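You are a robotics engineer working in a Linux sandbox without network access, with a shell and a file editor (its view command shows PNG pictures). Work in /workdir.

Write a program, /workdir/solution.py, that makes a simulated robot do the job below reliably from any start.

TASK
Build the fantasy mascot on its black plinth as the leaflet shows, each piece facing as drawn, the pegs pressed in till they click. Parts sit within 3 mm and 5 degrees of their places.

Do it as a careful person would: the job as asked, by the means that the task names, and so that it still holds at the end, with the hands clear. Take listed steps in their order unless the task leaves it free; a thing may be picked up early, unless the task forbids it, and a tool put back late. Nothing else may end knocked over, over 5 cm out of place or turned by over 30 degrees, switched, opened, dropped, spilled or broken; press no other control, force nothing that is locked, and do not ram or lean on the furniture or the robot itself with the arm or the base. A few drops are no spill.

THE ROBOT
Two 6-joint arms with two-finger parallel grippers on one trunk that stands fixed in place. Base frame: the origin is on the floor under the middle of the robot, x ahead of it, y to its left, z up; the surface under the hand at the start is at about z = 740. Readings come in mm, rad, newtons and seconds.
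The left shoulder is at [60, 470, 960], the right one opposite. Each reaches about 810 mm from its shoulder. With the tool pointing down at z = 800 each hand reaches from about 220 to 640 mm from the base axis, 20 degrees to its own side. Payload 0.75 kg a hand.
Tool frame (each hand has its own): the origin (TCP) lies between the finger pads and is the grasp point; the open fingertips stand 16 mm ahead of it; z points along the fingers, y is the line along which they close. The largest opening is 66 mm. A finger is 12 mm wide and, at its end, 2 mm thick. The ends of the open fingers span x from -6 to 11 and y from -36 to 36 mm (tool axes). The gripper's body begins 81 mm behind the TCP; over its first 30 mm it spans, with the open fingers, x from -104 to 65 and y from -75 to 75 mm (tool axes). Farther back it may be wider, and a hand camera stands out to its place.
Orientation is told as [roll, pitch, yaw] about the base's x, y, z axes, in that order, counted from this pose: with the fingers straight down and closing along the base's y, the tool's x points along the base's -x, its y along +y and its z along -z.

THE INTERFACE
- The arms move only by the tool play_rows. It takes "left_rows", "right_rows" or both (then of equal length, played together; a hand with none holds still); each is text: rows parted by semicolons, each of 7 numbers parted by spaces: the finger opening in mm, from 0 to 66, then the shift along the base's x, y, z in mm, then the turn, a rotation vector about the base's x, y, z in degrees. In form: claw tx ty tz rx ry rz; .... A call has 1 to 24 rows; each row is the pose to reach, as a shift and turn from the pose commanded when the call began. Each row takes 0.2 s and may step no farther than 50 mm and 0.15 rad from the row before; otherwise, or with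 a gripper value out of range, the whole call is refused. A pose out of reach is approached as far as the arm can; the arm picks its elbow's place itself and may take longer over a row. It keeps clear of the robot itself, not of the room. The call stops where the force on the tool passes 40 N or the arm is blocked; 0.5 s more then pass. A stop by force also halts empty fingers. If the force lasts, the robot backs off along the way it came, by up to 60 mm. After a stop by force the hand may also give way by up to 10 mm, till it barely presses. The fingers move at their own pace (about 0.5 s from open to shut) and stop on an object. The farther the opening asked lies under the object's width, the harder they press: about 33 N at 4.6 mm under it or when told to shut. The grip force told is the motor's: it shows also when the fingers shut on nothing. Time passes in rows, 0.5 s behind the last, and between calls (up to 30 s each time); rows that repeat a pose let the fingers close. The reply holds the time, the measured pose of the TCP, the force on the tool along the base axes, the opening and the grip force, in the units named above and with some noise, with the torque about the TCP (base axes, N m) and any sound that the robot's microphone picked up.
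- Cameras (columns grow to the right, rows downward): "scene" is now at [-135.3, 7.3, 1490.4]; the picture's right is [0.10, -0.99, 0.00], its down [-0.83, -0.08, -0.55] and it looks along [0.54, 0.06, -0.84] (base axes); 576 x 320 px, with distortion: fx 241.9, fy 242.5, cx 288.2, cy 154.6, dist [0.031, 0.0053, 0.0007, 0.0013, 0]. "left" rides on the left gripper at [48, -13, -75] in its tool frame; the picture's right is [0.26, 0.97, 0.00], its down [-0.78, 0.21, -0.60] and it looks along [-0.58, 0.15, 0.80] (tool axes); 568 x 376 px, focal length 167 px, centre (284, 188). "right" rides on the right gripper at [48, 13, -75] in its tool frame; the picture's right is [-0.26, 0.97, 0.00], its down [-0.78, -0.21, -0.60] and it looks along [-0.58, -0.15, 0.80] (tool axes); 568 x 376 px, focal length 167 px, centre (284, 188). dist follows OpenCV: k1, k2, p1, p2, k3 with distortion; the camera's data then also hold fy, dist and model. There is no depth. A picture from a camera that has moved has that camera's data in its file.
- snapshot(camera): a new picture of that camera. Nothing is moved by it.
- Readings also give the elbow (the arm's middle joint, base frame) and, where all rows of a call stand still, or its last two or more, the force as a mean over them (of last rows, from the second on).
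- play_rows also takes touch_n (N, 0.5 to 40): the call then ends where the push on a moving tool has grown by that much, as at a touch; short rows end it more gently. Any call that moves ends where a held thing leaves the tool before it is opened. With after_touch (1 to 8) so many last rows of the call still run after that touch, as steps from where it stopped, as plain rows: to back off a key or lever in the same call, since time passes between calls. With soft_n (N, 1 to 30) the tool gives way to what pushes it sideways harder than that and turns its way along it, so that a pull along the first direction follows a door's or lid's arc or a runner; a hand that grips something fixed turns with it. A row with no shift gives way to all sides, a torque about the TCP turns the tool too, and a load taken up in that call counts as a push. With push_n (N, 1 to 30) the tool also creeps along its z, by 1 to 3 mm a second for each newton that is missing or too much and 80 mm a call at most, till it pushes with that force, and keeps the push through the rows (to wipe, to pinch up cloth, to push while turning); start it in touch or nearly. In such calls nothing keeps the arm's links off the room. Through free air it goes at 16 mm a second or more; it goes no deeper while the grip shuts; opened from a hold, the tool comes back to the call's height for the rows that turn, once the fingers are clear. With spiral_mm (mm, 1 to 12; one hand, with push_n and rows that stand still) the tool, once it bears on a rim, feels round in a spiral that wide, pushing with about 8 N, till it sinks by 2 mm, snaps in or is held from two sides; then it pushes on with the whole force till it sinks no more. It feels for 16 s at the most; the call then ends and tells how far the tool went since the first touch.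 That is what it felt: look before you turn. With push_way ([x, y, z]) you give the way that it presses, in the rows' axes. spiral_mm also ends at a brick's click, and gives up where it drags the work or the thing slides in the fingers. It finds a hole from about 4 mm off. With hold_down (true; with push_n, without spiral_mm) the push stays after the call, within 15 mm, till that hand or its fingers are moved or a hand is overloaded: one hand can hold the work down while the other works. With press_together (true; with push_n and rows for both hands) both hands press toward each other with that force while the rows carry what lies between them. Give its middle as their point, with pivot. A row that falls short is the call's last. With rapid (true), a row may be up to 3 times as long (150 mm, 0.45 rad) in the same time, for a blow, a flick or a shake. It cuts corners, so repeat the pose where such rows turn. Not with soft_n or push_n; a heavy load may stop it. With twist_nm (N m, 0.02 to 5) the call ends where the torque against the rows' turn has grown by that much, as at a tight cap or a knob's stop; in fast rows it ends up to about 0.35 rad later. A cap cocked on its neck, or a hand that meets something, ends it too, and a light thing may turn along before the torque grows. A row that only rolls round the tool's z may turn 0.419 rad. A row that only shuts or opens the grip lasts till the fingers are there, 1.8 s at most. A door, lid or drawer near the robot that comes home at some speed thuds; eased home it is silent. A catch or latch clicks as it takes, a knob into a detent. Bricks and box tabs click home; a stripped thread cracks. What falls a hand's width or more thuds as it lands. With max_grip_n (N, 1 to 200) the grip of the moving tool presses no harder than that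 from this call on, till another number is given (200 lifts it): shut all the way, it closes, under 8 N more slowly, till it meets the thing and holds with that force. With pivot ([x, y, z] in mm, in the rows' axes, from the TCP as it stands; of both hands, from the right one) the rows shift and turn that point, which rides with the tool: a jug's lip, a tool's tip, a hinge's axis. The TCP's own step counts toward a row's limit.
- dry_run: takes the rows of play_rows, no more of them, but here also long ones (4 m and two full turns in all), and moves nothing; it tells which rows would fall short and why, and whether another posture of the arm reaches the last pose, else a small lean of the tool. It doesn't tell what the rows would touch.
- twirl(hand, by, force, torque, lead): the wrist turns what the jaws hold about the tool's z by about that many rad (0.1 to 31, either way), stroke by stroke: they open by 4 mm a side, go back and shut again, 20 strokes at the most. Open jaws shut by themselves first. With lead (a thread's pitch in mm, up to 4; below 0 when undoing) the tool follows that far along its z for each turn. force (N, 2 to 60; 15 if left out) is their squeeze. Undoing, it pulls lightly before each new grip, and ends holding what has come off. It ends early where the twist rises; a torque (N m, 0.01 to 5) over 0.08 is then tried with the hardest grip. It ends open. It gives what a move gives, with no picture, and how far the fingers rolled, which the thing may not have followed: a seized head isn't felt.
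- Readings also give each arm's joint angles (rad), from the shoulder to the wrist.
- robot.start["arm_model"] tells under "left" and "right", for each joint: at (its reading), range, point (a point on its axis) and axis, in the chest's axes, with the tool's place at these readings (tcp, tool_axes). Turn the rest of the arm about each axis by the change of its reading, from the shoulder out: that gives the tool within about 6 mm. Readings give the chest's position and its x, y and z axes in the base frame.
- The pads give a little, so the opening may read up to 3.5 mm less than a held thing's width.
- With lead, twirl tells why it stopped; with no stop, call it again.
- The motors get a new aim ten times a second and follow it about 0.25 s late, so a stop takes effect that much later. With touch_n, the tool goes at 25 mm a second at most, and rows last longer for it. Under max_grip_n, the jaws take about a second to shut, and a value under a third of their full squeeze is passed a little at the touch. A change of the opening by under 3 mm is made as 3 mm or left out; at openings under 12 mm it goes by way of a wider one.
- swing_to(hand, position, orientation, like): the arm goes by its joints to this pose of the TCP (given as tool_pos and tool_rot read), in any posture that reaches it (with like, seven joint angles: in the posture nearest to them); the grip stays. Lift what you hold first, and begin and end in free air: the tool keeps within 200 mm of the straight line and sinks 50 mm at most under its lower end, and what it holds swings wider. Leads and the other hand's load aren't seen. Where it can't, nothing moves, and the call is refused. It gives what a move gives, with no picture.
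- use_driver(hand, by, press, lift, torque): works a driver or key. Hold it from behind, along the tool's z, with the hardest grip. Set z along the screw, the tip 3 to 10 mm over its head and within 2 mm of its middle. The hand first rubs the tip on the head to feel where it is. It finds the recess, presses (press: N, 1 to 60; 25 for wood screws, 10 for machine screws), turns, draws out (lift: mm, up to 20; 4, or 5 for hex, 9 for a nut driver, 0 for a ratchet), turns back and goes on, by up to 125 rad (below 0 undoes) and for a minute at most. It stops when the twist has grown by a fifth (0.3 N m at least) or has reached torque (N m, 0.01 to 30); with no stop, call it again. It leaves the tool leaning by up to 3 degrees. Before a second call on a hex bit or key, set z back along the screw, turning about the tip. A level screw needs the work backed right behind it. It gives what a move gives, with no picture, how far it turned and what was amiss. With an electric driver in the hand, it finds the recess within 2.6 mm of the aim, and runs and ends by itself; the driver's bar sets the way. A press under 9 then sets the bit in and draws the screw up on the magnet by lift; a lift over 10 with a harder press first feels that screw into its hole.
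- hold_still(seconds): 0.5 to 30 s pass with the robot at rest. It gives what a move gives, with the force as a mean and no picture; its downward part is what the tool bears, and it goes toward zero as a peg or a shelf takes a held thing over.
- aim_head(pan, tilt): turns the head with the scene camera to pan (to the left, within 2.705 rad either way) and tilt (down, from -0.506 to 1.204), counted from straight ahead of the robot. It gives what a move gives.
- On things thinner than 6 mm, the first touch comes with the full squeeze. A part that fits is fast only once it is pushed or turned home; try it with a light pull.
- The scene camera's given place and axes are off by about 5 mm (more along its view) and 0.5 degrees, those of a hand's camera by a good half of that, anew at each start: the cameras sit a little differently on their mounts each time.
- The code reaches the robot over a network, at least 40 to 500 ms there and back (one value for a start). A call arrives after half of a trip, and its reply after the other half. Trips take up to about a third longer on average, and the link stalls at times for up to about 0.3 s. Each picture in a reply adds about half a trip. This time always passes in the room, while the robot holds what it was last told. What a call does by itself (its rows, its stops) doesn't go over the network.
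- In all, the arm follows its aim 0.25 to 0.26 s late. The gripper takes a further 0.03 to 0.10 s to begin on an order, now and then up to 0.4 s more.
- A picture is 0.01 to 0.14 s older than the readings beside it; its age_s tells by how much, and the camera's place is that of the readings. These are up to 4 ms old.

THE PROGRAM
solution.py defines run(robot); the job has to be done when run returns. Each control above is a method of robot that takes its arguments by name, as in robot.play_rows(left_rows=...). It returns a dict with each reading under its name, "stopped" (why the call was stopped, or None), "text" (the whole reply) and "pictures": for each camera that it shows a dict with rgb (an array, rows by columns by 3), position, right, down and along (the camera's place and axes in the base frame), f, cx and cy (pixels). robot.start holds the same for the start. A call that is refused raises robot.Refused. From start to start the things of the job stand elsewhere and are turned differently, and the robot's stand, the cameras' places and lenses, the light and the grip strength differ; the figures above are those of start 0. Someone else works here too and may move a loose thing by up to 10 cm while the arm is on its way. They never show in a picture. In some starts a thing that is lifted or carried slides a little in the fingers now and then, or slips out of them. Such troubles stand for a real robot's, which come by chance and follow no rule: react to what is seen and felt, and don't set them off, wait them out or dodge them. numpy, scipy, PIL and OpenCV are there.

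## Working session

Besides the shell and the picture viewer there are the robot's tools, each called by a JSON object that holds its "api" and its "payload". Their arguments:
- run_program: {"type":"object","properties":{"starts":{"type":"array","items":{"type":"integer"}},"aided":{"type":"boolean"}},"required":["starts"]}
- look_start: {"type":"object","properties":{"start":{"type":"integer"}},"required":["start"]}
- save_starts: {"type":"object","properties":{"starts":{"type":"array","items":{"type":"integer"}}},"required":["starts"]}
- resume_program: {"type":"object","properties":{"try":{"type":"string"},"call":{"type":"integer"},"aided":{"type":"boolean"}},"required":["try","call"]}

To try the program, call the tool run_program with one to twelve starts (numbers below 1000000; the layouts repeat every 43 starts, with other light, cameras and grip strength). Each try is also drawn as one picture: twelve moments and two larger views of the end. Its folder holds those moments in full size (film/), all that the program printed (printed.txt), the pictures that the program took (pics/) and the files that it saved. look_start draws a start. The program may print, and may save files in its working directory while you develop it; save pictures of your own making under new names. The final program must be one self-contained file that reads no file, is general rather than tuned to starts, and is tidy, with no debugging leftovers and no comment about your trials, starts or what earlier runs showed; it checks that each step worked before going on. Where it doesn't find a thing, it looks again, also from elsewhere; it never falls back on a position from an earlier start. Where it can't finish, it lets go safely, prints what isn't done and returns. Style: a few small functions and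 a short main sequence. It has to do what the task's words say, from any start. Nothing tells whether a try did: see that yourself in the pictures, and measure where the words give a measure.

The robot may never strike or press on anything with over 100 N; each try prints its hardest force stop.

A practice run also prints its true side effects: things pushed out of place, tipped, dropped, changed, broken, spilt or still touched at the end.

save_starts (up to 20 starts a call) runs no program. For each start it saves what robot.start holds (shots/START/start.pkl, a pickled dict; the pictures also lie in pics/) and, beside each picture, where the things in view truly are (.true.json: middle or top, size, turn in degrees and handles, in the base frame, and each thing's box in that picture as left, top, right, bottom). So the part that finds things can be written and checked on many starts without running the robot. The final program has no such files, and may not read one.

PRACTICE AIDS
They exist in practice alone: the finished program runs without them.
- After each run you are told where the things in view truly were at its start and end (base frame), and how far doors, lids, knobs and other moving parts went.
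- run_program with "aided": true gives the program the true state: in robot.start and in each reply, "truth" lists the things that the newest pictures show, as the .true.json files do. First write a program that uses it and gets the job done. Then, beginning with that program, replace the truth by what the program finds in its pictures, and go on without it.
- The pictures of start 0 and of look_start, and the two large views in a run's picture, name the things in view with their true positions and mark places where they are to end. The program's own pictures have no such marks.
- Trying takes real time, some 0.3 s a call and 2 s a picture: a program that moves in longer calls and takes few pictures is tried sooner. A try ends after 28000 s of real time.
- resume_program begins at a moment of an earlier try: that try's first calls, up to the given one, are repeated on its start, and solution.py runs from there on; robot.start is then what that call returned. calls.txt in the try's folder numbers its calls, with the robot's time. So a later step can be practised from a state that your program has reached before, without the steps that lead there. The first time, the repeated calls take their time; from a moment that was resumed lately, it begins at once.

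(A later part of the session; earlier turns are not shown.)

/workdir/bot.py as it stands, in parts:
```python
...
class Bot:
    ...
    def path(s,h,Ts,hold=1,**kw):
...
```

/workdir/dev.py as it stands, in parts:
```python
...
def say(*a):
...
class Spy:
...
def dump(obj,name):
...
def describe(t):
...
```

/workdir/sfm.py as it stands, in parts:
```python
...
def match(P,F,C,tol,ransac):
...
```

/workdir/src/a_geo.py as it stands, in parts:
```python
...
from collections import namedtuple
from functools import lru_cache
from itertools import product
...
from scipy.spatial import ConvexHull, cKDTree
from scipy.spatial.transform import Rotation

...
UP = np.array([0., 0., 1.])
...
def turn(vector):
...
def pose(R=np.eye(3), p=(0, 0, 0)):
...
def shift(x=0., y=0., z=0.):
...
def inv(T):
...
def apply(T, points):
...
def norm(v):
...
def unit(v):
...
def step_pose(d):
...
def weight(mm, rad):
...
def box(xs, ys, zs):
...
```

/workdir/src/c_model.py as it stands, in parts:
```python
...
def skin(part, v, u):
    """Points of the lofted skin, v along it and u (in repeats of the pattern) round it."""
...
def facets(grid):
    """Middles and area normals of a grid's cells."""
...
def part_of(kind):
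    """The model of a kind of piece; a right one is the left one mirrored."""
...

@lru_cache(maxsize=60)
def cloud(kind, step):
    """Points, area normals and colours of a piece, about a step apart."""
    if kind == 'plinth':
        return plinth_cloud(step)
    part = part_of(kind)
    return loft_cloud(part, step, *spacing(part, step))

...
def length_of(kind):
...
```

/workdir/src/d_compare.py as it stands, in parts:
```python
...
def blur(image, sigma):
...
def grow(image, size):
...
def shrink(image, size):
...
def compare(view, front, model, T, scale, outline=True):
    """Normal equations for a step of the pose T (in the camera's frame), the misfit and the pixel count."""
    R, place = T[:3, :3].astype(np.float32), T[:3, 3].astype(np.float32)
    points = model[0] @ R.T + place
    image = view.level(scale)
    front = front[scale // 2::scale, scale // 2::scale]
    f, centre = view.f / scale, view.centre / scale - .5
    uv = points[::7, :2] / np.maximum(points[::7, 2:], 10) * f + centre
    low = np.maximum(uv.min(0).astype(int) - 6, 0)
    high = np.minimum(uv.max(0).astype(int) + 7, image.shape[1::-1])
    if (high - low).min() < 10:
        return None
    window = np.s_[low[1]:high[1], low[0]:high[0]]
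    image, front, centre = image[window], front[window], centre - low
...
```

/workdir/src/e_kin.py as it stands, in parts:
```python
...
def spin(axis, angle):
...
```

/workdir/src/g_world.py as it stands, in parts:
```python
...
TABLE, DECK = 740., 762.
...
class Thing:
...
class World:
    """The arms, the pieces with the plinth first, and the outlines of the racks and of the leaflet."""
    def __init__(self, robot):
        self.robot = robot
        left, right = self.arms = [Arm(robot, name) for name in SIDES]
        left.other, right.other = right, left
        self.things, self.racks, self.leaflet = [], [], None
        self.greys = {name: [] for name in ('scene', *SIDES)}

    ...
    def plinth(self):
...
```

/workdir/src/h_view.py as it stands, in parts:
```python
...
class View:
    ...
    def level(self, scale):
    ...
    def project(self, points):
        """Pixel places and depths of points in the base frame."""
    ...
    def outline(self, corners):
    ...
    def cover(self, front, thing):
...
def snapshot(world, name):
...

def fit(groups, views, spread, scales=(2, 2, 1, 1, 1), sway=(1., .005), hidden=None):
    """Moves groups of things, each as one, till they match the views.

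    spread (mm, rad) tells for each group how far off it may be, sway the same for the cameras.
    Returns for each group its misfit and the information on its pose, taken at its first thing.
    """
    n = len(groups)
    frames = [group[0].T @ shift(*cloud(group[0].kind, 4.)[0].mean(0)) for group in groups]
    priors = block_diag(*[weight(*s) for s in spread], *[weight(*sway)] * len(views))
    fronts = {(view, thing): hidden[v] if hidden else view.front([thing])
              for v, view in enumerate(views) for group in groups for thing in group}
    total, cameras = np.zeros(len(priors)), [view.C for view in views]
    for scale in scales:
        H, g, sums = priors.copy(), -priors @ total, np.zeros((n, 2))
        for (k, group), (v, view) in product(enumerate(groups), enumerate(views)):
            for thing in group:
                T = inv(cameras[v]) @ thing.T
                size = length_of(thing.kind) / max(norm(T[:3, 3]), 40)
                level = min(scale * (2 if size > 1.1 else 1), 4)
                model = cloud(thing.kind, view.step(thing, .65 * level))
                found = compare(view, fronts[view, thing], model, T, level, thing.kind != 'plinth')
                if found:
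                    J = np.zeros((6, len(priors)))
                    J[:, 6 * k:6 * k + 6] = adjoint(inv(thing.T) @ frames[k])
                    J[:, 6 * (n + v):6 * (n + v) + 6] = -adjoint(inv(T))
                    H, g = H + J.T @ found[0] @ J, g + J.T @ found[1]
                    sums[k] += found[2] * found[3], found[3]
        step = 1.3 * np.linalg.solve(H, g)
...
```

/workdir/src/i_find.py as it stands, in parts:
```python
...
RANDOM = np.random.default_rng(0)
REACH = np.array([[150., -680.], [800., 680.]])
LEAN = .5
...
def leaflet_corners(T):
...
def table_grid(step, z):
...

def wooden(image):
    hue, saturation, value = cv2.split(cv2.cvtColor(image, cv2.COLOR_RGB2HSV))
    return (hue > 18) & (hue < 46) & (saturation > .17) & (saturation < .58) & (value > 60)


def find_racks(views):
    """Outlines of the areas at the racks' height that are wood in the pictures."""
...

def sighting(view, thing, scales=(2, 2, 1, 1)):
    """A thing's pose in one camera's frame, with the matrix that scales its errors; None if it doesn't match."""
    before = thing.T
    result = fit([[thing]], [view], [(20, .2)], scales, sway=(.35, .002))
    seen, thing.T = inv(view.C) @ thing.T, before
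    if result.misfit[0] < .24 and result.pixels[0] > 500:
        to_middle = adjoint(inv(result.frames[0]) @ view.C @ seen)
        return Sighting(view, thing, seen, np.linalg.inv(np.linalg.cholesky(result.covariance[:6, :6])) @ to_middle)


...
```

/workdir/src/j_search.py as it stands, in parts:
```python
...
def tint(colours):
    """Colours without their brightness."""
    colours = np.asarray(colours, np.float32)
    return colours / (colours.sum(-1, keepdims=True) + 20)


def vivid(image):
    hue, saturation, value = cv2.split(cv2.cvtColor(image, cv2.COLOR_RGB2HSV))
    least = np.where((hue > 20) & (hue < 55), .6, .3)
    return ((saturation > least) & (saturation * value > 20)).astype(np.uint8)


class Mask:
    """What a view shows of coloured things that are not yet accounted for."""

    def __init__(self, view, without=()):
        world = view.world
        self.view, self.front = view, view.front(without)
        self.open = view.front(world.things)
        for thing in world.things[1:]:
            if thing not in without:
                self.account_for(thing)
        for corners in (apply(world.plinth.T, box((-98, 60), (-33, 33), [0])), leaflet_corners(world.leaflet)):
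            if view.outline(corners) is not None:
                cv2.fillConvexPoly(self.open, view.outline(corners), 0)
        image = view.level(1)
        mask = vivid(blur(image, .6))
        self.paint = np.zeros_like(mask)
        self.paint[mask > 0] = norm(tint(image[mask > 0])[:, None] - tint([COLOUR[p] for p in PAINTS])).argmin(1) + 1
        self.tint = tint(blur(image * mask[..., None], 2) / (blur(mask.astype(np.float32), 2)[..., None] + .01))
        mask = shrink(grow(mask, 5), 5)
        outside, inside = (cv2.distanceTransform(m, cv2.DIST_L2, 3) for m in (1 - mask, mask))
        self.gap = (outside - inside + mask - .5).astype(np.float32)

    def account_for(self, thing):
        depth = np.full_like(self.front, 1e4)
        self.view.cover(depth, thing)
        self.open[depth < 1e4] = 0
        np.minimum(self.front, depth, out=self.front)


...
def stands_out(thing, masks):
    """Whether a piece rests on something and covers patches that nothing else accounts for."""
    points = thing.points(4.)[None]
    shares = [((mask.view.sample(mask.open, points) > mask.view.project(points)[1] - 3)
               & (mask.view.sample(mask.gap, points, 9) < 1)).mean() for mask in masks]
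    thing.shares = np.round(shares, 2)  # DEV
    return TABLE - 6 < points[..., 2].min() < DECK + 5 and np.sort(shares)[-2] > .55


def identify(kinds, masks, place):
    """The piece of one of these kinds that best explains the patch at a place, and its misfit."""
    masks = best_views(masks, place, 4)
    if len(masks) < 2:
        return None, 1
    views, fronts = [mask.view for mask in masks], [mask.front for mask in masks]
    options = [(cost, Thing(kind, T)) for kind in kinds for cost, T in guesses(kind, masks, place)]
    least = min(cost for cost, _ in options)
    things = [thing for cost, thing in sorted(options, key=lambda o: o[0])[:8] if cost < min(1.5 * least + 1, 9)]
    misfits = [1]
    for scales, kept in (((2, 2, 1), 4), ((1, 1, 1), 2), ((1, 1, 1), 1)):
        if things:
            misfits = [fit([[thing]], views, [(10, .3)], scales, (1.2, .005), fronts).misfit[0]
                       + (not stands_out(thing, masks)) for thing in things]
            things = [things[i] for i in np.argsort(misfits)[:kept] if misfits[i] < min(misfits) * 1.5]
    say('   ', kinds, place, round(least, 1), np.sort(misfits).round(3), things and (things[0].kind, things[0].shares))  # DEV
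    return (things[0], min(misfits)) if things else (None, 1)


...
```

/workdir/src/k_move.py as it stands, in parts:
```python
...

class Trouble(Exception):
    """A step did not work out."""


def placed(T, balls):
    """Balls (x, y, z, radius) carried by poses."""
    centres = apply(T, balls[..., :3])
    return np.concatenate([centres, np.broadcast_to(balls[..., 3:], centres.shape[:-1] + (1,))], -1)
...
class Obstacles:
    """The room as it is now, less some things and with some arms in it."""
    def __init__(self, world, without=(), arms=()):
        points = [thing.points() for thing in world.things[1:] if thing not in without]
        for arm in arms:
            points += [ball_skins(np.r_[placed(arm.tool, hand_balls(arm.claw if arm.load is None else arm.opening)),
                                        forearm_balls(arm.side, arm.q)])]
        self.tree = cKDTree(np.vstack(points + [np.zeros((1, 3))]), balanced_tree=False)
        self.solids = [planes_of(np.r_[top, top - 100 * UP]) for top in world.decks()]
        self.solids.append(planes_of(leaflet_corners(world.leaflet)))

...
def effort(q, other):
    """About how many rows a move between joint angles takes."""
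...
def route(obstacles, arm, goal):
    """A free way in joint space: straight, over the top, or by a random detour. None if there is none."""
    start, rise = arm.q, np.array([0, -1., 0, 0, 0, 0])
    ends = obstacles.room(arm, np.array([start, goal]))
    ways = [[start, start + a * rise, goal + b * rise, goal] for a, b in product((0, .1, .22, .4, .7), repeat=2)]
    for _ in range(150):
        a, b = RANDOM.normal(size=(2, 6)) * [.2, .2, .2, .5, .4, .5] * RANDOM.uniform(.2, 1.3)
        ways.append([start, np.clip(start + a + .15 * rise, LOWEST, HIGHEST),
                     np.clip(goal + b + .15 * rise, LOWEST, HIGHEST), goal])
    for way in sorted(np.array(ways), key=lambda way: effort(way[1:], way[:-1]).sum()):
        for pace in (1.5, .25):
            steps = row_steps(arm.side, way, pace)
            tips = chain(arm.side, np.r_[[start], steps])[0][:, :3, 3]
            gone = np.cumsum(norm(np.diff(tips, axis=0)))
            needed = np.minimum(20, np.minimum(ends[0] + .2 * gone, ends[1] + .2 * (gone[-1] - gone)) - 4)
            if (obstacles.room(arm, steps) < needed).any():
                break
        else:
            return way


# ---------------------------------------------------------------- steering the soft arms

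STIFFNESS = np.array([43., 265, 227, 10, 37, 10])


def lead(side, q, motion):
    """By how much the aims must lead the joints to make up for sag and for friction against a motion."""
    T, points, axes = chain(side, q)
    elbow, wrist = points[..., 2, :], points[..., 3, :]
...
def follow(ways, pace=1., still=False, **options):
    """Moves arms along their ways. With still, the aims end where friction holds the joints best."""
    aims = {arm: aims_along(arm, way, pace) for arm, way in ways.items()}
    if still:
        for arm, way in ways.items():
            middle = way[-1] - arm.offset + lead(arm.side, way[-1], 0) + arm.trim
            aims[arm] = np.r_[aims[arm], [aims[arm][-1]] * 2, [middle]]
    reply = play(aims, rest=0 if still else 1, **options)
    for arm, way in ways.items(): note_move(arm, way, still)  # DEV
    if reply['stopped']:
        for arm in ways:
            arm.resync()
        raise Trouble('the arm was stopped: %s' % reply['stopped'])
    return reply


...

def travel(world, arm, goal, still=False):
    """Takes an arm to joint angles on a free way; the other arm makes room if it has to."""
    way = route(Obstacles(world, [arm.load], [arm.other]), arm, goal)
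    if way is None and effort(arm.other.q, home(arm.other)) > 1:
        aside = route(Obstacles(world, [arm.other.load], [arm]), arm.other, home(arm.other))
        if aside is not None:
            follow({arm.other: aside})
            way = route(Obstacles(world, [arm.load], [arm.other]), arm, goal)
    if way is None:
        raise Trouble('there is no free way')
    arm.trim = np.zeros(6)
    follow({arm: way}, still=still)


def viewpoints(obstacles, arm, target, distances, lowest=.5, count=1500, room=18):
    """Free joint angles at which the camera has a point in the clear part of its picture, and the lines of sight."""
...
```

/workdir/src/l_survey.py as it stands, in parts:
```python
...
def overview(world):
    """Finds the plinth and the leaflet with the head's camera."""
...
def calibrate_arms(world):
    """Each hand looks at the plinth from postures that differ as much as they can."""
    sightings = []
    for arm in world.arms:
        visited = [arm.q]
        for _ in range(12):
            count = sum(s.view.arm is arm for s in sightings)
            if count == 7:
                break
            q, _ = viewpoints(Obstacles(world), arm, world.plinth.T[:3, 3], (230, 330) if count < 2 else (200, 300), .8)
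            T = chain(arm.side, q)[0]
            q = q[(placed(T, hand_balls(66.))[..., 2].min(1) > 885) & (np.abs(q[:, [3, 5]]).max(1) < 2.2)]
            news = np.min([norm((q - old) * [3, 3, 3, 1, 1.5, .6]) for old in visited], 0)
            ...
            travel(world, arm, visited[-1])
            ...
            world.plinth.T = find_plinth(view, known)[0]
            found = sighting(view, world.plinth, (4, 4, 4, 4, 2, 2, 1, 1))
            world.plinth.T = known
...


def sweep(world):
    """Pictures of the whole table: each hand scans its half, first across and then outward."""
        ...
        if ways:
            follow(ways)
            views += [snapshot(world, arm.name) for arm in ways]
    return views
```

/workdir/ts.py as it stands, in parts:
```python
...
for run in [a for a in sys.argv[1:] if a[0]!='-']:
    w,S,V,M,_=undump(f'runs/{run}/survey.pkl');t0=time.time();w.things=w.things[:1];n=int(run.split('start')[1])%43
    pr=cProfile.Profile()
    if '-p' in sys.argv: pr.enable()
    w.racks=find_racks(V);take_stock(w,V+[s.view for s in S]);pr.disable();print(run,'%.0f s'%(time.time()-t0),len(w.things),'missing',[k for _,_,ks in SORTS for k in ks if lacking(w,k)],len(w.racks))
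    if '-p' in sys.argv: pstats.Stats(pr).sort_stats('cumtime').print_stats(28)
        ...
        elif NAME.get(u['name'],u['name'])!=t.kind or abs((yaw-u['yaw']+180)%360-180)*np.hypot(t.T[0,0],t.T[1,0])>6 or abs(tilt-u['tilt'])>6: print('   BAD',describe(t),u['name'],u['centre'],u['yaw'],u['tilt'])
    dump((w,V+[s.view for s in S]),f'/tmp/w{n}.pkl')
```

```bash
cd /workdir; (timeout 550 python ts.py -v 015_start8 > /tmp/a.txt 2>&1 &  timeout 550 python ts.py -v 015_start2 > /tmp/b.txt 2>&1; wait); cut -c1-170 /tmp/a.txt | head -70; cut -c1-170 /tmp/b.txt | head -70
```

```text
    ['body'] [258. 187. 757.] 3.7 [0.196] ('body', array([0.94, 0.71, 0.92, 0.62]))
    ['head'] [249. 379. 747.] 4.7 [0.177] ('head', array([0.63, 0.97, 0.97, 0.59]))
    ['left wing', 'right wing', 'tail'] [ 522. -497.  747.] 3.4 [0.12  0.164] ('left wing', array([0.75, 0.78, 0.4 , 0.96]))
    ['right wing', 'tail'] [ 528. -236.  747.] 4.8 [0.258 0.261] ('tail', array([0.94, 0.91, 0.58, 0.53]))
    ['right wing', 'tail'] [510. 166. 747.] 2.6 [0.199 1.273] ('tail', array([0.73, 0.82, 0.66, 0.78]))
    ['right wing'] [ 519. -197.  780.] 6.0 [0.292 0.309] ('right wing', array([0.66, 0.46, 0.97, 0.89]))
    ['right wing'] [ 504. -476.  780.] 8.6 [1.268 1.292] ('right wing', array([0.01, 0.  , 0.  , 0.01]))
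    ['right wing'] [ 462. -110.  757.] 10.8 [1] []
    ['right wing'] [465. -26. 747.] 9.1 [1] []
    ['right wing'] [ 210. -371.  747.] 8.1 [1.117] ('right wing', array([0., 0., 0., 0.]))
    ['right wing'] [ 219. -239.  747.] 14.9 [1] []
    ['right wing'] [ 510. -119.  820.] 6.8 [1.293 1.316] ('right wing', array([0., 0., 0.]))
    ['front leg'] [540. 256. 747.] 4.6 [0.353] ('front leg', array([0.7 , 0.77, 0.73, 0.79]))
    ['front leg'] [ 519. -119.  757.] 2.9 [0.19] ('front leg', array([0.68, 0.76, 0.48, 0.69]))
    ['front leg'] [ 567. -680.  820.] 10.1 [1] []
    ['front leg'] [195. -26. 747.] 17.7 [1] []
    ['front leg'] [513. 244. 768.] 4.3 [0.325 0.327] ('front leg', array([0.59, 0.7 , 0.66, 0.68]))
    ['front leg'] [ 519. -386.  747.] 15.3 [1] []
    ['front leg'] [315. -65. 747.] 7.0 [1.154 1.183] ('front leg', array([0.  , 0.32, 0.  , 0.  ]))
    ['front leg'] [501. -95. 800.] 7.0 [1.317 1.356] ('front leg', array([0.  , 0.01, 0.01, 0.01]))
    ['front leg'] [ 537. -200.  747.] 6.1 [0.275 0.291] ('front leg', array([0.65, 0.4 , 0.84, 0.54]))
    ['front leg'] [ 522. -233.  757.] 6.4 [0.243 0.262] ('front leg', array([1.  , 0.63, 1.  , 0.74]))
    ['hind leg', 'flame'] [ 243. -113.  747.] 1.4 [0.138 0.14 ] ('flame', array([0.76, 0.93, 0.77, 0.9 ]))
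    ['hind leg'] [462. -23. 757.] 2.4 [0.197] ('hind leg', array([0.81, 0.84, 0.89, 0.83]))
    ['hind leg'] [ 465. -110.  747.] 2.1 [0.214] ('hind leg', array([0.86, 0.87, 0.83, 0.86]))
    ['neck', 'spine'] [276.  97. 757.] 7.0 [1.029 1.109] ('spine', array([0., 0., 0.]))
    ['neck', 'spine'] [549. 184. 747.] 2.8 [0.277 0.278] ('spine', array([1.  , 1.  , 0.86, 0.84]))
    ['neck', 'spine'] [525. 172. 780.] 3.5 [0.294 0.297] ('spine', array([0.99, 0.88, 0.63, 0.77]))
    ['neck', 'spine'] [ 294. -344.  768.] 4.8 [0.275] ('spine', array([0.33, 0.35, 0.74, 0.76]))
    ['neck', 'spine'] [ 294. -299.  768.] 5.3 [1.28  1.288] ('spine', array([0.28, 0.36, 0.61, 0.25]))
    ['neck', 'spine'] [ 297. -254.  780.] 3.7 [1.18  1.186] ('spine', array([0.44, 0.45, 0.51, 0.55]))
    ['neck', 'spine'] [ 291. -431.  768.] 5.2 [1.15  1.194] ('spine', array([0.06, 0.04, 0.07, 0.  ]))
    ['neck', 'spine'] [ 294. -389.  780.] 5.1 [1.151] ('spine', array([0.65, 0.54, 0.42, 0.29]))
    ['neck', 'spine'] [ 354. -239.  747.] 6.3 [1.254 1.256] ('spine', array([0.11, 0.  , 0.25, 0.  ]))
    ['left ear', 'right ear'] [201. -29. 747.] 1.3 [0.212 0.261] ('left ear', array([0.59, 0.61, 0.61, 0.73]))
    ['right ear'] [ 519. -383.  747.] 2.3 [0.163] ('right ear', array([0.58, 0.59, 0.42, 0.6 ]))
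    ['left horn', 'right horn'] [ 210. -368.  747.] 4.0 [0.212 0.302] ('right horn', array([0.6 , 0.8 , 0.71, 0.75]))
    ['left horn'] [ 225. -233.  747.] 4.0 [0.215 0.335] ('left horn', array([0.55, 0.62, 0.73, 0.45]))
015_start8 31 s 14 missing ['right wing', 'neck', 'spine'] 2
   BAD front leg [ 525.8 -220.7  751.6] yaw 172 tilt 88 low 736.6 right wing [537.0, -225.0, 747.0] 131.0 112
   ? flame [ 248.8 -113.9  747. ] yaw 97 tilt 94 low 739.7
   ? left ear [194.6 -21.9 745. ] yaw -0 tilt 100 low 739.0
   ? right ear [ 525.1 -391.3  746.2] yaw 100 tilt 104 low 740.2
   ? right horn [ 208.4 -364.   745.3] yaw -60 tilt 81 low 739.4
   ? left horn [ 223.9 -242.   744.2] yaw 113 tilt 99 low 739.9
    ['body'] [294. 193. 757.] 4.3 [0.404 0.427] ('body', array([0.75, 0.55, 0.87, 0.91]))
    ['head'] [279. 334. 747.] 1.9 [0.175] ('head', array([0.71, 0.97, 0.92, 0.98]))
    ['left wing', 'right wing', 'tail'] [ 546. -110.  747.] 3.3 [0.125] ('right wing', array([0.66, 0.97, 0.98, 0.96]))
    ['left wing', 'tail'] [ 345. -434.  747.] 3.7 [0.165] ('left wing', array([0.75, 0.97, 0.58, 0.56]))
    ['tail'] [516. 421. 747.] 0.9 [0.16  0.221] ('tail', array([0.74, 0.69, 0.69, 0.76]))
    ['front leg'] [ 543. -680.  820.] 5.2 [1.178 1.18 ] ('front leg', array([1., 1.]))
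    ['front leg'] [ 318. -680.  820.] 5.2 [1.146 1.161] ('front leg', array([1., 1., 1.]))
    ['front leg'] [567. 130. 747.] 2.6 [0.212 0.317] ('front leg', array([0.74, 0.79, 0.74, 0.55]))
    ['front leg'] [279.  40. 747.] 2.0 [0.183 0.183] ('front leg', array([0.72, 0.68, 0.76, 0.8 ]))
    ['hind leg', 'flame'] [ 798. -554.  820.] 6.5 [1.254 1.323] ('flame', array([1.  , 0.93, 1.  , 0.35]))
    ['hind leg', 'flame'] [576. -26. 747.] 4.3 [0.343 0.346] ('flame', array([0.91, 0.81, 0.79, 0.7 ]))
    ['hind leg', 'flame'] [540.  46. 747.] 2.0 [0.192] ('hind leg', array([0.86, 0.91, 0.82, 0.9 ]))
    ['hind leg', 'flame'] [264. -77. 747.] 1.1 [0.168 0.169] ('flame', array([0.86, 0.98, 0.72, 0.76]))
    ['hind leg'] [ 567. -275.  747.] 18.9 [1] []
    ['hind leg'] [516.  55. 780.] 10.3 [1] []
    ['hind leg'] [ 585. -209.  747.] 6.3 [1.367 1.373] ('hind leg', array([0.39, 0.4 , 0.38, 0.24]))
    ['hind leg'] [534.  19. 820.] 9.5 [1] []
    ['hind leg'] [549. -86. 820.] 7.0 [1.291 1.293] ('hind leg', array([0.  , 0.  , 0.05, 0.  ]))
    ['hind leg'] [528. -38. 820.] 10.7 [1] []
    ['hind leg'] [555. -35. 800.] 2.1 [0.172] ('hind leg', array([0.85, 0.77, 0.78]))
    ['neck', 'spine'] [615. 304. 757.] 2.7 [0.203 0.222] ('neck', array([0.86, 0.82, 0.75, 0.72]))
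    ['spine'] [300. 271. 780.] 3.5 [0.32] ('spine', array([0.83, 0.8 , 0.88, 0.73]))
    ['spine'] [ 300. -278.  768.] 2.3 [0.183] ('spine', array([0.7 , 0.71, 0.68, 0.69]))
    ['spine'] [ 309. -233.  768.] 2.4 [0.184] ('spine', array([0.75, 0.69, 0.67, 0.71]))
    ['spine'] [ 291. -323.  768.] 1.6 [0.161] ('spine', array([0.73, 0.71, 0.64, 0.75]))
    ['spine'] [ 318. -194.  768.] 1.6 [0.151] ('spine', array([0.79, 0.69, 0.53, 0.62]))
    ['spine'] [ 282. -365.  768.] 2.9 [0.208] ('spine', array([0.73, 0.63, 0.38, 0.37]))
    ['left ear', 'right ear'] [ 252. -158.  747.] 2.2 [0.233 0.348] ('right ear', array([0.65, 0.83, 0.71, 0.45]))
    ['left ear'] [ 564. -194.  747.] 3.9 [0.317] ('left ear', array([0.69, 0.39, 0.29, 0.57]))
    ['left horn', 'right horn'] [ 573. -272.  747.] 3.4 [0.181 0.181] ('right horn', array([0.58, 0.63, 0.74, 0.6 ]))
    ['left horn'] [ 585. -206.  747.] 4.2 [0.264 0.333] ('left horn', array([0.78, 0.61, 0.36, 0.48]))
015_start2 27 s 18 missing ['body', 'left ear', 'left horn'] 2
   ? flame [269.4 -78.9 749.6] yaw 103 tilt 94 low 742.2
   BAD neck [613.2 308.8 755.9] yaw 22 tilt 61 low 736.1 ruffed neck [614.0, 309.0, 757.0] -31.0 59
   ? right ear [ 260.7 -160.   746.8] yaw 146 tilt 103 low 740.7
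   ? right horn [ 568.2 -264.7  746.7] yaw -48 tilt 83 low 740.5
```

```bash
cd /workdir; cp src/j_search.py /tmp/j_old.py; git init -q . 2>/dev/null; printf 'runs/\nshots/\nv/\npics/\n*.pkl\n__pycache__/\nstart0/\n' > .gitignore; git add -A >/dev/null 2>&1; git commit -qm "context 4 start" 2>&1 | tail -1
rm src/j_search.py; cat > src/m_search.py <<'E'
# ---------------------------------------------------------------- finding the pieces

PAINTS = ('purple', 'pink', 'yellow', 'orange', 'teal', 'green', 'red', 'blue')
STOCK = {'front leg': 2, 'hind leg': 2, 'spine': 5}
SORTS = (('teal', 30, ['body']), ('green', 18, ['head']), ('pink', 14, ['left wing', 'right wing', 'tail']),
         ('orange', 10, ['hind leg', 'flame']), ('purple', 12, ['front leg']), ('yellow', 8, ['neck', 'spine']),
         ('blue', 8, ['left ear', 'right ear']), ('red', 8, ['left horn', 'right horn']))


def lacking(world, kind):
    return STOCK.get(kind, 1) - sum(thing.kind == kind for thing in world.things)


def tint(colours):
    """Colours without their brightness."""
    colours = np.asarray(colours, np.float32)
    return colours / (colours.sum(-1, keepdims=True) + 20)


class Mask:
    """What a view shows of coloured things that are not yet accounted for."""

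    def __init__(self, view):
        world = view.world
        self.view, self.front = view, view.front(world.things)
        self.open = self.front.copy()
        for thing in world.things[1:]:
            self.account_for(thing)
        for corners in (apply(world.plinth.T, box((-98, 60), (-33, 33), [0])), leaflet_corners(world.leaflet)):
            if view.outline(corners) is not None:
                area = cv2.fillConvexPoly(np.zeros(self.open.shape, np.uint8), view.outline(corners), 1)
                self.open[area > 0] = 0
        image = view.level(1)
        mask = vivid(blur(image, .6))
        self.paint = shrink(grow(mask, 5), 5)
        self.paint[mask > 0] = norm(tint(image[mask > 0])[:, None] - tint([COLOUR[p] for p in PAINTS])).argmin(1) + 2

    def account_for(self, thing):
        depth = np.full_like(self.front, 1e4)
        self.view.cover(depth, thing)
        self.open[depth < 1e4] = 0
        np.minimum(self.front, depth, out=self.front)

    def shows(self, points):
        """Which points lie in the open, and the paint that shows there: 0 for none, 1 for a dull one."""
        uv, depth = self.view.project(points)
        h, w = self.open.shape
        u, v = np.moveaxis(np.clip(uv.round(), 0, [w - 1, h - 1]).astype(int), -1, 0)
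        return (depth > 30) & (u % (w - 1) > 0) & (v % (h - 1) > 0) & (self.open[v, u] > depth - 3), self.paint[v, u]

    def maps(self):
        """The distance from the patches with its slope, and their tints."""
        patches, mask = np.minimum(self.paint, 1), (self.paint > 1).astype(np.float32)
        outside, inside = (cv2.distanceTransform(m, cv2.DIST_L2, 3) for m in (1 - patches, patches))
        gap = blur(outside - inside + patches - .5, .8)
        tints = tint(blur(self.view.level(1) * mask[..., None], 2) / (blur(mask, 2)[..., None] + .01))
        return np.dstack([gap, *np.gradient(gap)[::-1]]).astype(np.float32), tints


def paint_shares(masks, points):
    """For points in the room, how well the views agree that they are coloured, and on which paint."""
    hits = np.zeros((len(points), len(PAINTS) + 2), np.float32)
    for mask in masks:
        i = np.flatnonzero(norm(points - mask.view.C[:3, 3]) < 420)
        seen, paint = mask.shows(points[i])
        hits[i[seen], paint[seen]] += 1
    looks = hits.sum(1) + .3
    return (looks > 2) * (1 - (hits[:, 0] + .3) / looks), hits[:, 2:] / looks[:, None]


def find_clutter(masks):
    """Points that are coloured in nearly all views and that have support."""
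    points, support = [], 1
    for z in range(745, 860, 7):
        grid = table_grid(3., z)
        tested = (support * np.ones(grid.shape[:2]) > 0) | (z < DECK + 12)
        solid = np.zeros(grid.shape[:2], np.uint8)
        solid[tested] = paint_shares(masks, grid[tested])[0] > .6
        points.append(grid[solid > 0])
        support = grow(solid, 7)
    return np.vstack(points)


def densest(points, shares, size):
    """The middle of the strongest patch of about a size among weighted points, and its strength."""
    if not shares.any():
        return None, 0
    picks = points[np.argsort(-shares)[:max(40, np.count_nonzero(shares > .1)):3]]
    for _ in range(3):
        pull = np.exp(-cdist(picks, points[shares > 0], 'sqeuclidean') / (2 * size ** 2)) * shares[shares > 0]
        picks = pull @ points[shares > 0] / (pull.sum(1, keepdims=True) + 1e-9)
    return picks[pull.sum(1).argmax()], pull.sum(1).max()


@lru_cache
def sketch(kind):
    """A few rings of points round a piece's middle, their normals and their mean tints."""
    part = part_of(kind)
    grid = skin(part, np.linspace(0, 1, 28)[:, None], np.linspace(0, part['repeats'], 25)[None] - part['repeats'] / 48)
    points, normals = (a.reshape(27, 24, 3)[[0, 3, 6, 9, 13, 17, 20, 23, 26], ::2].reshape(-1, 3) for a in facets(grid))
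    fine, _, colours = cloud(kind, 1.5)
    near = cKDTree(fine).query(points, 40)[1]
    coloured = vivid(colours[None])[0][near][..., None]
    tints = tint((colours[near] * coloured).sum(1) / (coloured.sum(1) + .01))
    return (points - middle_of(kind)).astype(np.float32), unit(normals).astype(np.float32), tints


@lru_cache
def hull_of(kind):
    points = cloud(kind, 4.)[0] - middle_of(kind)
    return points[ConvexHull(points).vertices]


@lru_cache
def rest_attitudes(kind):
    """Orientations in which a piece can lie or stand."""
    faces = ConvexHull(hull_of(kind)).equations
    ups = [UP]
    for down in faces[np.argsort(-faces[:, 3]), :3]:
        if len(ups) < 6 and max(np.array(ups) @ -down) < .8:
            ups.append(-down)
    lying = [Rotation.align_vectors([UP], [up])[0].as_matrix() for up in ups]
    return (spin(2, np.arange(16) * np.pi / 8)[:, None] @ np.array(lying)).reshape(-1, 3, 3)


def trace(kind, masks, maps, R, p):
    """How badly poses of a piece's middle match the coloured patches, and steps toward a better match."""
    points, normals, tints = sketch(kind)
    arms, normals = (a @ np.swapaxes(R, 1, 2).astype(np.float32) for a in (points, normals))
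    costs, rows = 0, []
    for mask, (gaps, colours) in zip(masks, maps):
        C = mask.view.C.astype(np.float32)
        rays = arms + (p - C[:3, 3])[:, None].astype(np.float32)
        X = rays @ C[:3, :3]
        facing = ((rays * normals).sum(2) < 0).reshape(-1, 9, 12)
        rim = (facing & ~(np.roll(facing, 1, 2) & np.roll(facing, -1, 2))).reshape(X.shape[:2])
        depth = np.maximum(X[..., 2:], 5)
        uv = (X[..., :2] / depth * mask.view.f + mask.view.centre - .5).astype(np.float32)
        gap, front, colour = (cv2.remap(a, uv, None, cv2.INTER_LINEAR) for a in (gaps, mask.open, colours))
        seen, slope, gap = front > X[..., 2] - 3, gap[..., 1:], gap[..., 0] * depth[..., 0] / mask.view.f
        gap = np.where(gap > 0, gap, np.minimum(gap + .7, 0) * rim)
        off = np.minimum(((colour - tints) ** 2).sum(2) * 120, 6) * facing.reshape(gap.shape)
        costs += np.where(seen, np.clip(gap, -4, 7) ** 2 + off, 6).mean(1) / len(masks)
        slope = np.dstack([slope, -(slope * X[..., :2] / depth).sum(2)]) @ C[:3, :3].T
        trust = seen * (rim | (gap > 0)) / np.sqrt(1 + (gap / np.where(gap > 0, 6, 3)) ** 2)
        rows.append(np.dstack([slope, np.cross(arms, slope), gap]) * trust[..., None])
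    rows = np.concatenate(rows, 1).astype(np.float32)
    H = np.swapaxes(rows, 1, 2) @ rows
    return costs, -np.linalg.solve(H[:, :6, :6] + weight(.5, 1 / length_of(kind)), H[:, :6, 6:])[..., 0]


def guesses(kind, masks, maps, place):
    """Poses of a piece near a place that match the patches, each unlike the better ones, with their costs."""
    R = np.r_[rest_attitudes(kind), Rotation.random(70, RANDOM).as_matrix()]
    p = place + RANDOM.normal(size=(len(R), 3)) * length_of(kind) * .04
    for breadth in (170, 170, 100, 70, 50, 40, 30, 30, 25, 20, 8):
        lowest = p[:, 2] + (R[:, 2] @ hull_of(kind).T).min(1)
        p[:, 2] += np.clip(lowest, TABLE - 2, DECK + 2) - lowest
        costs, steps = trace(kind, masks, maps, R, p)
        order, best = np.argsort(costs), []
        while len(order) and len(best) < breadth:
            best.append(order[0])
            order = order[(R[order] * R[order[0]]).sum((1, 2)) < 1 + 2 * np.cos(.35)]
        R, p = turn(1.3 * steps[best, 3:]) @ R[best], p[best] + 1.3 * steps[best, :3]
    return list(zip(costs[best], pose(R, p - R @ middle_of(kind))))


def best_views(masks, place, count):
    """The masks that show a place best: unhidden, near and from different sides; and how near each one is worth."""
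    around = place + box((-20, 0, 20), (-20, 0, 20), (4, 14))
    rays = place - np.array([mask.view.C[:3, 3] for mask in masks])
    worth = np.array([mask.shows(around)[0].mean() ** 2 for mask in masks]) / norm(rays)
    chosen = {}
    while len(chosen) < count and worth.max() > 4e-4:
        chosen[masks[worth.argmax()]] = 1 / worth.max()
        worth = worth * np.minimum(norm(unit(rays) - unit(rays[worth.argmax()])) * 2.5, 1)
    return chosen


def stands_out(thing, masks):
    """Whether a piece rests on something and covers patches that nothing else accounts for."""
    points = apply(thing.T, sketch(thing.kind)[0] * .85 + middle_of(thing.kind))
    shares = [np.mean(np.logical_and(*mask.shows(points))) for mask in masks]
    thing.shares = np.round(shares, 2)  # DEV
    return TABLE - 6 < thing.points(4.)[:, 2].min() < DECK + 5 and max(shares) > .6


def neighbours(thing):
    """Poses at which a piece's pattern looks much the same."""
    part = part_of(thing.kind)
    axis = 0 if 'floor' in part else 2
    steps = np.zeros((2, 6))
    steps[0, axis], steps[1, 3 + axis] = length_of(thing.kind) / part['bands'] * .7, 2 * np.pi / part['repeats']
    middle = shift(*middle_of(thing.kind))
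    return [Thing(thing.kind, thing.T @ middle @ move @ inv(middle)) for move in step_pose(np.r_[steps, -steps])]


def identify(kinds, masks, place):
    """The piece of one of these kinds that best explains the patch at a place, and its misfit."""
    views, fronts, maps = zip(*[(mask.view, mask.front, mask.maps()) for mask in masks])
    options = sorted(((cost, Thing(kind, T)) for kind in kinds for cost, T in guesses(kind, masks, maps, place)),
                     key=lambda option: option[0])
    things = [thing for cost, thing in options[:10] if cost < min(1.5 * options[0][0] + 1, 10)]
    misfits = [1]
    for scales, kept in (((3, 3, 2), 4), ((2, 2, 2), 2), ((2, 2, 2), 2), ((1, 1), 1)):
        if things:
            misfits = [fit([[thing]], views, [(10, .3)], scales, (1.2, .005), fronts).misfit[0]
                       + (not stands_out(thing, masks)) for thing in things]
            things = [things[i] for i in np.argsort(misfits)[:kept] if misfits[i] < min(1, min(misfits) * 1.5)]
            things += neighbours(things[0]) if things and len(misfits) > 2 and kept == 2 and len(things) < 0 else []
    say('   ', kinds, place.round(), round(options[0][0], 1), np.sort(misfits).round(3), things and (things[0].kind, things[0].shares))  # DEV
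    return (things[0], min(misfits)) if things else (None, 1)


def look_closely(world, masks, place, size, count=3):
    """Takes pictures of a place till there are enough near ones, and returns the best masks of it."""
    near = 125 + 2.5 * size
    for _ in range(count):
        good = [mask for mask, worth in best_views(masks, place, count).items() if worth < 1.25 * near]
        if len(good) < count and world.robot:
            sights = [unit(place - mask.view.C[:3, 3]) for mask in good]
            view = look_at(world, world.arms, place, (near - 25, near), sights)
            masks += [Mask(view)] if view else []
    return list(best_views(masks, place, 4))


def take_stock(world, views):
    """Finds the pieces that the world lacks, the large ones first."""
    masks = [Mask(view) for view in views]
    world.clutter = find_clutter(masks)
    for paint, size, kinds in 2 * SORTS:
        tried = [np.zeros(3)]
        while any(lacking(world, kind) for kind in kinds) and len(tried) < 9:
            solid, shares = paint_shares(masks, world.clutter)
            world.clutter, shares = world.clutter[solid > .5], shares[solid > .5, PAINTS.index(paint)]
            place, strength = densest(world.clutter, shares * (cdist(world.clutter, tried).min(1) > 1.5 * size), size)
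            if strength < 2:
                break
            tried.append(place)
            chosen = look_closely(world, masks, place, size)
            say(paint, round(strength, 1), np.round(list(best_views(masks, place, 4).values())))  # DEV
            thing, misfit = identify([k for k in kinds if lacking(world, k)], chosen, place) if chosen else (None, 1)
            if misfit < .24:
                world.things.append(thing)
                world.clutter = world.clutter[cKDTree(thing.points()).query(world.clutter)[0] > 6]
                for mask in masks:
                    mask.account_for(thing)
E
python - <<'E'
p='src/i_find.py';s=open(p).read()
s=s.replace('''def wooden(image):''','''def vivid(image):
    hue, saturation, value = cv2.split(cv2.cvtColor(image, cv2.COLOR_RGB2HSV))
    least = np.where((hue > 20) & (hue < 55), .6, .3)
    return ((saturation > least) & (saturation * value > 20)).astype(np.uint8)


def wooden(image):''').replace("[[150., -680.], [800., 680.]]","[[140., -650.], [800., 650.]]")
open(p,'w').write(s)
p='src/c_model.py';s=open(p).read()
s+='''

@lru_cache
def middle_of(kind):
    points, normals, _ = cloud(kind, 4.)
    return np.average(points, 0, norm(normals)).astype(float)
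'''
open(p,'w').write(s)
p='src/a_geo.py';s=open(p).read()
s=s.replace("from scipy.spatial.transform","from scipy.spatial.distance import cdist\nfrom scipy.spatial.transform")
open(p,'w').write(s)
p='src/h_view.py';s=open(p).read()
s=s.replace("shift(*cloud(group[0].kind, 4.)[0].mean(0))","shift(*middle_of(group[0].kind))")
open(p,'w').write(s)
p='src/g_world.py';s=open(p).read()
s=s.replace("self.things, self.racks, self.leaflet = [], [], None","self.things, self.racks, self.leaflet, self.clutter = [], [], None, np.zeros((0, 3))")
open(p,'w').write(s)
p='src/k_move.py';s=open(p).read()
s=s.replace("np.vstack(points + [np.zeros((1, 3))])","np.vstack(points + [world.clutter, np.zeros(3)])")
s+='''

def look_at(world, arms, target, distances, sights=()):
    """A picture of a point by the arm that gets there most easily, from another side than the given lines of sight."""
    options = []
    for arm in arms:
        q, sight = viewpoints(Obstacles(world, [arm.load]), arm, target, distances, .75)
        costs = effort(q, arm.q) + 4 * sight[:, 2] + sum(30 * np.maximum(.6 - norm(sight - old), 0) for old in sights)
        options += [(costs[i] + 3 * np.abs(q[i, 0]), arm, q[i]) for i in np.argsort(costs)[:3]]
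    for _, arm, q in sorted(options, key=lambda option: option[0]):
        try:
            travel(world, arm, q)
        except Trouble:
            continue
        return snapshot(world, arm.name)
'''
s=s.replace('''    arm.trim = np.zeros(6)
    follow({arm: way}, still=still)
''','''    arm.trim = np.zeros(6)
    follow({arm: way}, still=still)
''')
open(p,'w').write(s)
p='ts.py';s=open(p).read()
s=s.replace("w.things=w.things[:1];","w.things=w.things[:1];w.clutter=np.zeros((0,3));V=_ if '-all' in sys.argv else V+[s.view for s in S];V=[v for v in V if v.arm];").replace("w.racks=find_racks(V);take_stock(w,V+[s.view for s in S])","w.racks=w.racks or find_racks(V[:28]);take_stock(w,V)").replace("dump((w,V+[s.view for s in S])","dump((w,V)")
open(p,'w').write(s)
E
timeout 500 python ts.py -v 015_start8 2>&1 | cut -c1-170
```

```text
bash: line 209: git: command not found
teal 2016.1 [204. 264. 449. 675.]
    ['body'] [262. 176. 778.] 2.0 [0.196] ('body', array([0.99, 0.88, 0.97, 0.7 ]))
green 535.9 [278. 285. 323.]
    ['head'] [247. 378. 762.] 1.7 [0.19] ('head', array([0.84, 1.  , 1.  ]))
pink 385.4 [ 506.  793.  886. 1103.]
    ['left wing', 'right wing', 'tail'] [ 523. -218.  764.] 1.7 [0.154 0.162] ('right wing', array([0.61, 0.81, 0.44, 0.63]))
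pink 375.6 [222. 316. 378. 547.]
    ['left wing', 'tail'] [ 512. -492.  759.] 0.8 [0.125] ('left wing', array([0.95, 1.  , 0.86, 1.  ]))
pink 194.2 [240. 295. 321. 451.]
    ['tail'] [508. 164. 756.] 1.0 [0.193 0.244] ('tail', array([0.99, 0.98, 0.94, 0.69]))
orange 112.9 [254. 289. 301. 304.]
    ['hind leg', 'flame'] [460. -23. 757.] 1.0 [0.193 0.193] ('hind leg', array([0.94, 0.96, 0.92, 0.96]))
orange 111.7 [230. 248. 268. 303.]
    ['hind leg', 'flame'] [ 462. -107.  757.] 0.8 [0.195 0.198] ('hind leg', array([0.93, 0.94, 0.96, 0.96]))
orange 97.7 [271. 285. 352. 375.]
    ['flame'] [ 242. -114.  754.] 0.8 [0.171 0.178] ('flame', array([0.94, 1.  , 0.98, 0.94]))
purple 117.5 [268. 309. 353. 682.]
    ['front leg'] [ 515. -102.  758.] 1.5 [0.187 0.187] ('front leg', array([0.81, 0.56, 0.95, 0.81]))
purple 103.5 [238. 251. 293. 379.]
    ['front leg'] [516. 252. 754.] 1.6 [0.191 0.191] ('front leg', array([0.86, 0.95, 0.88, 0.67]))
yellow 78.7 [259. 360. 425. 503.]
    ['neck', 'spine'] [543. 177. 757.] 1.3 [0.177 0.311] ('neck', array([0.99, 0.91, 0.82, 0.94]))
yellow 22.6 [232. 249. 268. 293.]
    ['spine'] [ 295. -342.  772.] 2.8 [0.28 0.28] ('spine', array([0.58, 0.67, 0.6 , 0.6 ]))
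yellow 19.2 [231. 241. 249. 270.]
    ['spine'] [ 296. -256.  773.] 2.9 [0.198 0.199] ('spine', array([0.48, 0.46, 0.65, 0.71]))
yellow 17.2 [219. 250. 324. 379.]
    ['spine'] [ 292. -387.  775.] 3.1 [0.187 0.224] ('spine', array([0.75, 0.76, 0.51, 0.36]))
yellow 14.1 [245. 252. 263. 279.]
    ['spine'] [ 295. -296.  773.] 3.0 [0.222 0.224] ('spine', array([0.69, 0.82, 0.64, 0.37]))
yellow 13.3 [221. 248. 358. 522.]
    ['spine'] [ 292. -428.  772.] 4.2 [1.148 1.15 ] []
yellow 8.4 [448. 562. 568. 588.]
    ['spine'] [ 355. -239.  747.] 4.5 [0.243 0.243] ('spine', array([0.74, 0.04, 0.  , 0.67]))
yellow 3.7 [479. 521. 547. 717.]
    ['spine'] [ 312. -236.  746.] 4.9 [0.241 0.249] ('spine', array([0.46, 0.65, 0.04, 0.  ]))
blue 29.6 [251. 282. 323. 367.]
    ['left ear', 'right ear'] [202. -27. 751.] 1.1 [0.277 0.28 ] ('right ear', array([0.87, 0.88, 0.87, 0.83]))
blue 22.6 [260. 318. 333. 340.]
    ['left ear', 'right ear'] [ 518. -383.  751.] 1.2 [0.293 0.295] ('left ear', array([0.85, 0.76, 0.7 , 0.87]))
blue 9.2 [257. 294. 333. 397.]
    ['left ear', 'right ear'] [186. -23. 748.] 1.1 [0.275 0.28 ] ('right ear', array([0.87, 0.9 , 0.84, 0.79]))
blue 5.7 [240. 268. 311. 339.]
    ['left ear', 'right ear'] [212. -27. 760.] 1.1 [0.256 0.257] ('right ear', array([0.82, 0.76, 0.73, 0.8 ]))
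blue 5.2 [261. 329. 362. 371.]
    ['left ear', 'right ear'] [ 520. -401.  748.] 1.2 [0.262 0.283] ('left ear', array([0.84, 0.52, 0.53, 0.86]))
blue 4.7 [247. 303. 305. 307.]
    ['left ear', 'right ear'] [ 513. -376.  761.] 1.2 [0.225 0.273] ('left ear', array([0.78, 0.55, 0.56, 0.69]))
red 6.8 [321. 326. 422. 589.]
    ['left horn', 'right horn'] [ 207. -371.  748.] 3.3 [0.246 0.249] ('right horn', array([0.73, 0.88, 0.56, 0.91]))
red 6.5 [245. 301. 318. 410.]
    ['left horn', 'right horn'] [ 228. -232.  747.] 1.3 [0.27  0.279] ('left horn', array([0.89, 0.89, 0.87, 0.75]))
red 2.5 [307. 308. 349. 454.]
    ['left horn', 'right horn'] [ 213. -243.  745.] 2.6 [0.247 0.257] ('left horn', array([0.91, 0.82, 0.9 , 0.5 ]))
yellow 22.6 [232. 249. 301. 371.]
    ['spine'] [ 295. -342.  772.] 2.8 [0.279 0.29 ] ('spine', array([0.57, 0.66, 0.58, 0.6 ]))
yellow 13.3 [221. 248. 358. 522.]
    ['spine'] [ 292. -428.  772.] 4.2 [0.291] ('spine', array([0.49, 0.6 , 0.61, 0.21]))
yellow 8.4 [448. 562. 568. 588.]
    ['spine'] [ 355. -239.  747.] 4.4 [0.236 0.261] ('spine', array([0.81, 0.07, 0.  , 0.69]))
yellow 3.7 [479. 521. 547. 718.]
    ['spine'] [ 311. -236.  746.] 5.0 [0.257 0.266] ('spine', array([0.47, 0.73, 0.02, 0.  ]))
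yellow 2.5 [520. 556. 601. 771.]
    ['spine'] [ 399. -241.  745.] 4.8 [0.25  0.255] ('spine', array([0.68, 0.  , 0.01, 0.04]))
yellow 2.5 [223. 266. 280. 320.]
    ['spine'] [ 297. -334.  786.] 2.8 [0.279 0.28 ] ('spine', array([0.56, 0.65, 0.6 , 0.59]))
yellow 2.3 [240. 261. 317. 406.]
    ['spine'] [ 292. -350.  760.] 2.8 [0.28 0.28] ('spine', array([0.6 , 0.67, 0.59, 0.6 ]))
yellow 2.1 [230. 255. 324. 341.]
    ['spine'] [448. 242. 759.] 5.8 [1.175 1.176 1.195 1.198 1.201 1.241 1.244 1.247] []
blue 29.6 [251. 281. 322. 366.]
    ['right ear'] [202. -27. 751.] 1.2 [0.26  0.272] ('right ear', array([0.82, 0.8 , 0.75, 0.78]))
blue 9.5 [257. 293. 333. 396.]
    ['right ear'] [186. -23. 748.] 1.3 [0.259 0.272] ('right ear', array([0.82, 0.8 , 0.75, 0.78]))
blue 5.7 [240. 268. 311. 339.]
    ['right ear'] [212. -27. 760.] 1.3 [0.256 0.259] ('right ear', array([0.81, 0.75, 0.73, 0.79]))
red 6.8 [322. 327. 424. 590.]
    ['left horn', 'right horn'] [ 205. -372.  748.] 3.3 [0.246 0.249] ('right horn', array([0.73, 0.88, 0.56, 0.91]))
red 6.5 [245. 301. 318. 410.]
    ['left horn', 'right horn'] [ 228. -231.  747.] 1.3 [0.27  0.279] ('left horn', array([0.89, 0.89, 0.87, 0.75]))
red 2.5 [307. 308. 349. 454.]
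    ['left horn', 'right horn'] [ 213. -243.  745.] 2.6 [0.247 0.281] ('left horn', array([0.91, 0.82, 0.9 , 0.5 ]))
red 2.0 [313. 318. 353. 542.]
    ['left horn', 'right horn'] [ 217. -364.  749.] 5.1 [0.245 0.248] ('right horn', array([0.71, 0.77, 0.73, 0.34]))
015_start8 23 s 17 missing ['spine', 'right ear', 'left horn', 'right horn'] 2
   ? flame [ 248.3 -113.2  746.8] yaw 97 tilt 95 low 739.5
   BAD spine [ 296.7 -297.   769.9] yaw 96 tilt 4 low 747.9 back spine [302.0, -300.0, 771.0] 89.0 1
   ? left ear [ 525.6 -392.4  743.9] yaw 13 tilt 95 low 736.7
   ? spine [ 359.5 -230.1  755.7] yaw -162 tilt 102 low 747.4
```

```bash
cd /workdir; mkdir -p bak; python - <<'E'
p='src/h_view.py';s=open(p).read()
s=s.replace("def fit(groups, views, spread, scales=(2, 2, 1, 1, 1),","def fit(groups, views, spread, grains=(2, 2, 1, 1, 1),")
s=s.replace("    for scale in scales:\n","    for grain in grains:\n")
s=s.replace('''                size = length_of(thing.kind) / max(norm(T[:3, 3]), 40)
                level = min(scale * (2 if size > 1.1 else 1), 4)
''','''                level = int(np.clip(grain * view.f / max(apply(T, middle_of(thing.kind))[2], 40) + .3, 1, 4))
''')
s=s.replace("spread (mm, rad) tells for each group how far off it may be, sway the same for the cameras.","spread (mm, rad) tells for each group how far off it may be, sway the same for the cameras;\n    grains are the sizes of a pixel, round by round.")
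s=s.replace("front = front[scale // 2::scale, scale // 2::scale]","front = front[scale // 2::scale, scale // 2::scale]")
open(p,'w').write(s)
p='src/i_find.py';s=open(p).read()
s=s.replace("def sighting(view, thing, scales=(2, 2, 1, 1)):","def sighting(view, thing, grains=(3, 3, 1, 1)):").replace("[(20, .2)], scales, sway","[(20, .2)], grains, sway")
open(p,'w').write(s)
p='src/l_survey.py';s=open(p).read()
s=s.replace("(4, 4, 4, 4, 2, 2, 1, 1)","(7, 7, 7, 7, 3.5, 3.5, 1, 1)")
open(p,'w').write(s)
p='src/m_search.py';s=open(p).read()
a=s.index("    misfits = [1]\n");b=s.index("    say('   ', kinds")
s=s[:a]+'''    misfits, grain = [1], 1 + length_of(kinds[0]) / 80
    for grains, kept in (([grain] * 3, 3), ([.7 * grain] * 3, 2), ([.5 * grain] * 2, 1)):
        if things:
            misfits = [fit([[thing]], views, [(10, .3)], grains, (1.2, .005), fronts).misfit[0]
                       + (not stands_out(thing, masks)) for thing in things]
            things = [things[i] for i in np.argsort(misfits)[:kept] if misfits[i] < min(1, min(misfits) * 1.5)]
'''+s[b:]
a=s.index("def neighbours");b=s.index("def identify")
s=s[:a]+s[b:]
open(p,'w').write(s)
p='src/k_move.py';s=open(p).read()
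s=s.replace('''class Trouble(Exception):
    """A step did not work out."""
''','''class Trouble(Exception):
    """A step did not work out."""


class Stopped(Trouble):
    """A move was cut short."""
''').replace("raise Trouble('the arm was stopped","raise Stopped('the arm was stopped")
s=s.replace('''def travel(world, arm, goal, still=False):
    """Takes an arm to joint angles on a free way; the other arm makes room if it has to."""
''','''def free_way(world, arm, goal):
    """A free way to joint angles; the other arm makes room if it has to."""
''').replace('''    arm.trim = np.zeros(6)
    follow({arm: way}, still=still)
''','''    return way


def travel(world, arm, goal, still=False):
    """Takes an arm to joint angles, more slowly after a stop."""
    arm.trim = np.zeros(6)
    try:
        follow({arm: free_way(world, arm, goal)}, still=still)
    except Stopped:
        follow({arm: free_way(world, arm, goal)}, .4, still)
''')
open(p,'w').write(s)
p='src/l_survey.py';s=open(p).read()
s=s.replace('''            follow(ways)
''','''            with suppress(Stopped):
                follow(ways)
''')
open(p,'w').write(s)
p='src/a_geo.py';s=open(p).read()
s=s.replace("from functools","from contextlib import suppress\nfrom functools")
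open(p,'w').write(s)
E
grep -n "scale" src/d_compare.py | head; timeout 500 python ts.py 015_start8 2>&1 | cut -c1-170
cat > solution.py <<'E'
import sys; sys.path.insert(0,'/workdir')
from dev import *
def run(robot):
    w=World(Spy(robot));S=V=None
    try:
        overview(w);S=calibrate_arms(w);V=sweep(w);w.racks=find_racks(V);take_stock(w,V+[s.view for s in S]);say('done',len(w.things),[k for _,_,ks in SORTS for k in ks if lacking(w,k)])
        for t in w.things: say(describe(t))
    finally: dump((w,S,V,MOVES,VIEWS),'survey.pkl')
E
```

```text
65:def compare(view, front, model, T, scale, outline=True):
69:    image = view.level(scale)
70:    front = front[scale // 2::scale, scale // 2::scale]
71:    f, centre = view.f / scale, view.centre / scale - .5
015_start8 22 s 19 missing ['spine', 'right horn'] 2
   BAD spine [ 294.8 -386.3  770.4] yaw 86 tilt 29 low 750.3 back spine [300.0, -391.0, 771.0] -91.0 1
   ? spine [ 304.6 -232.8  750.4] yaw -61 tilt 90 low 745.8
```

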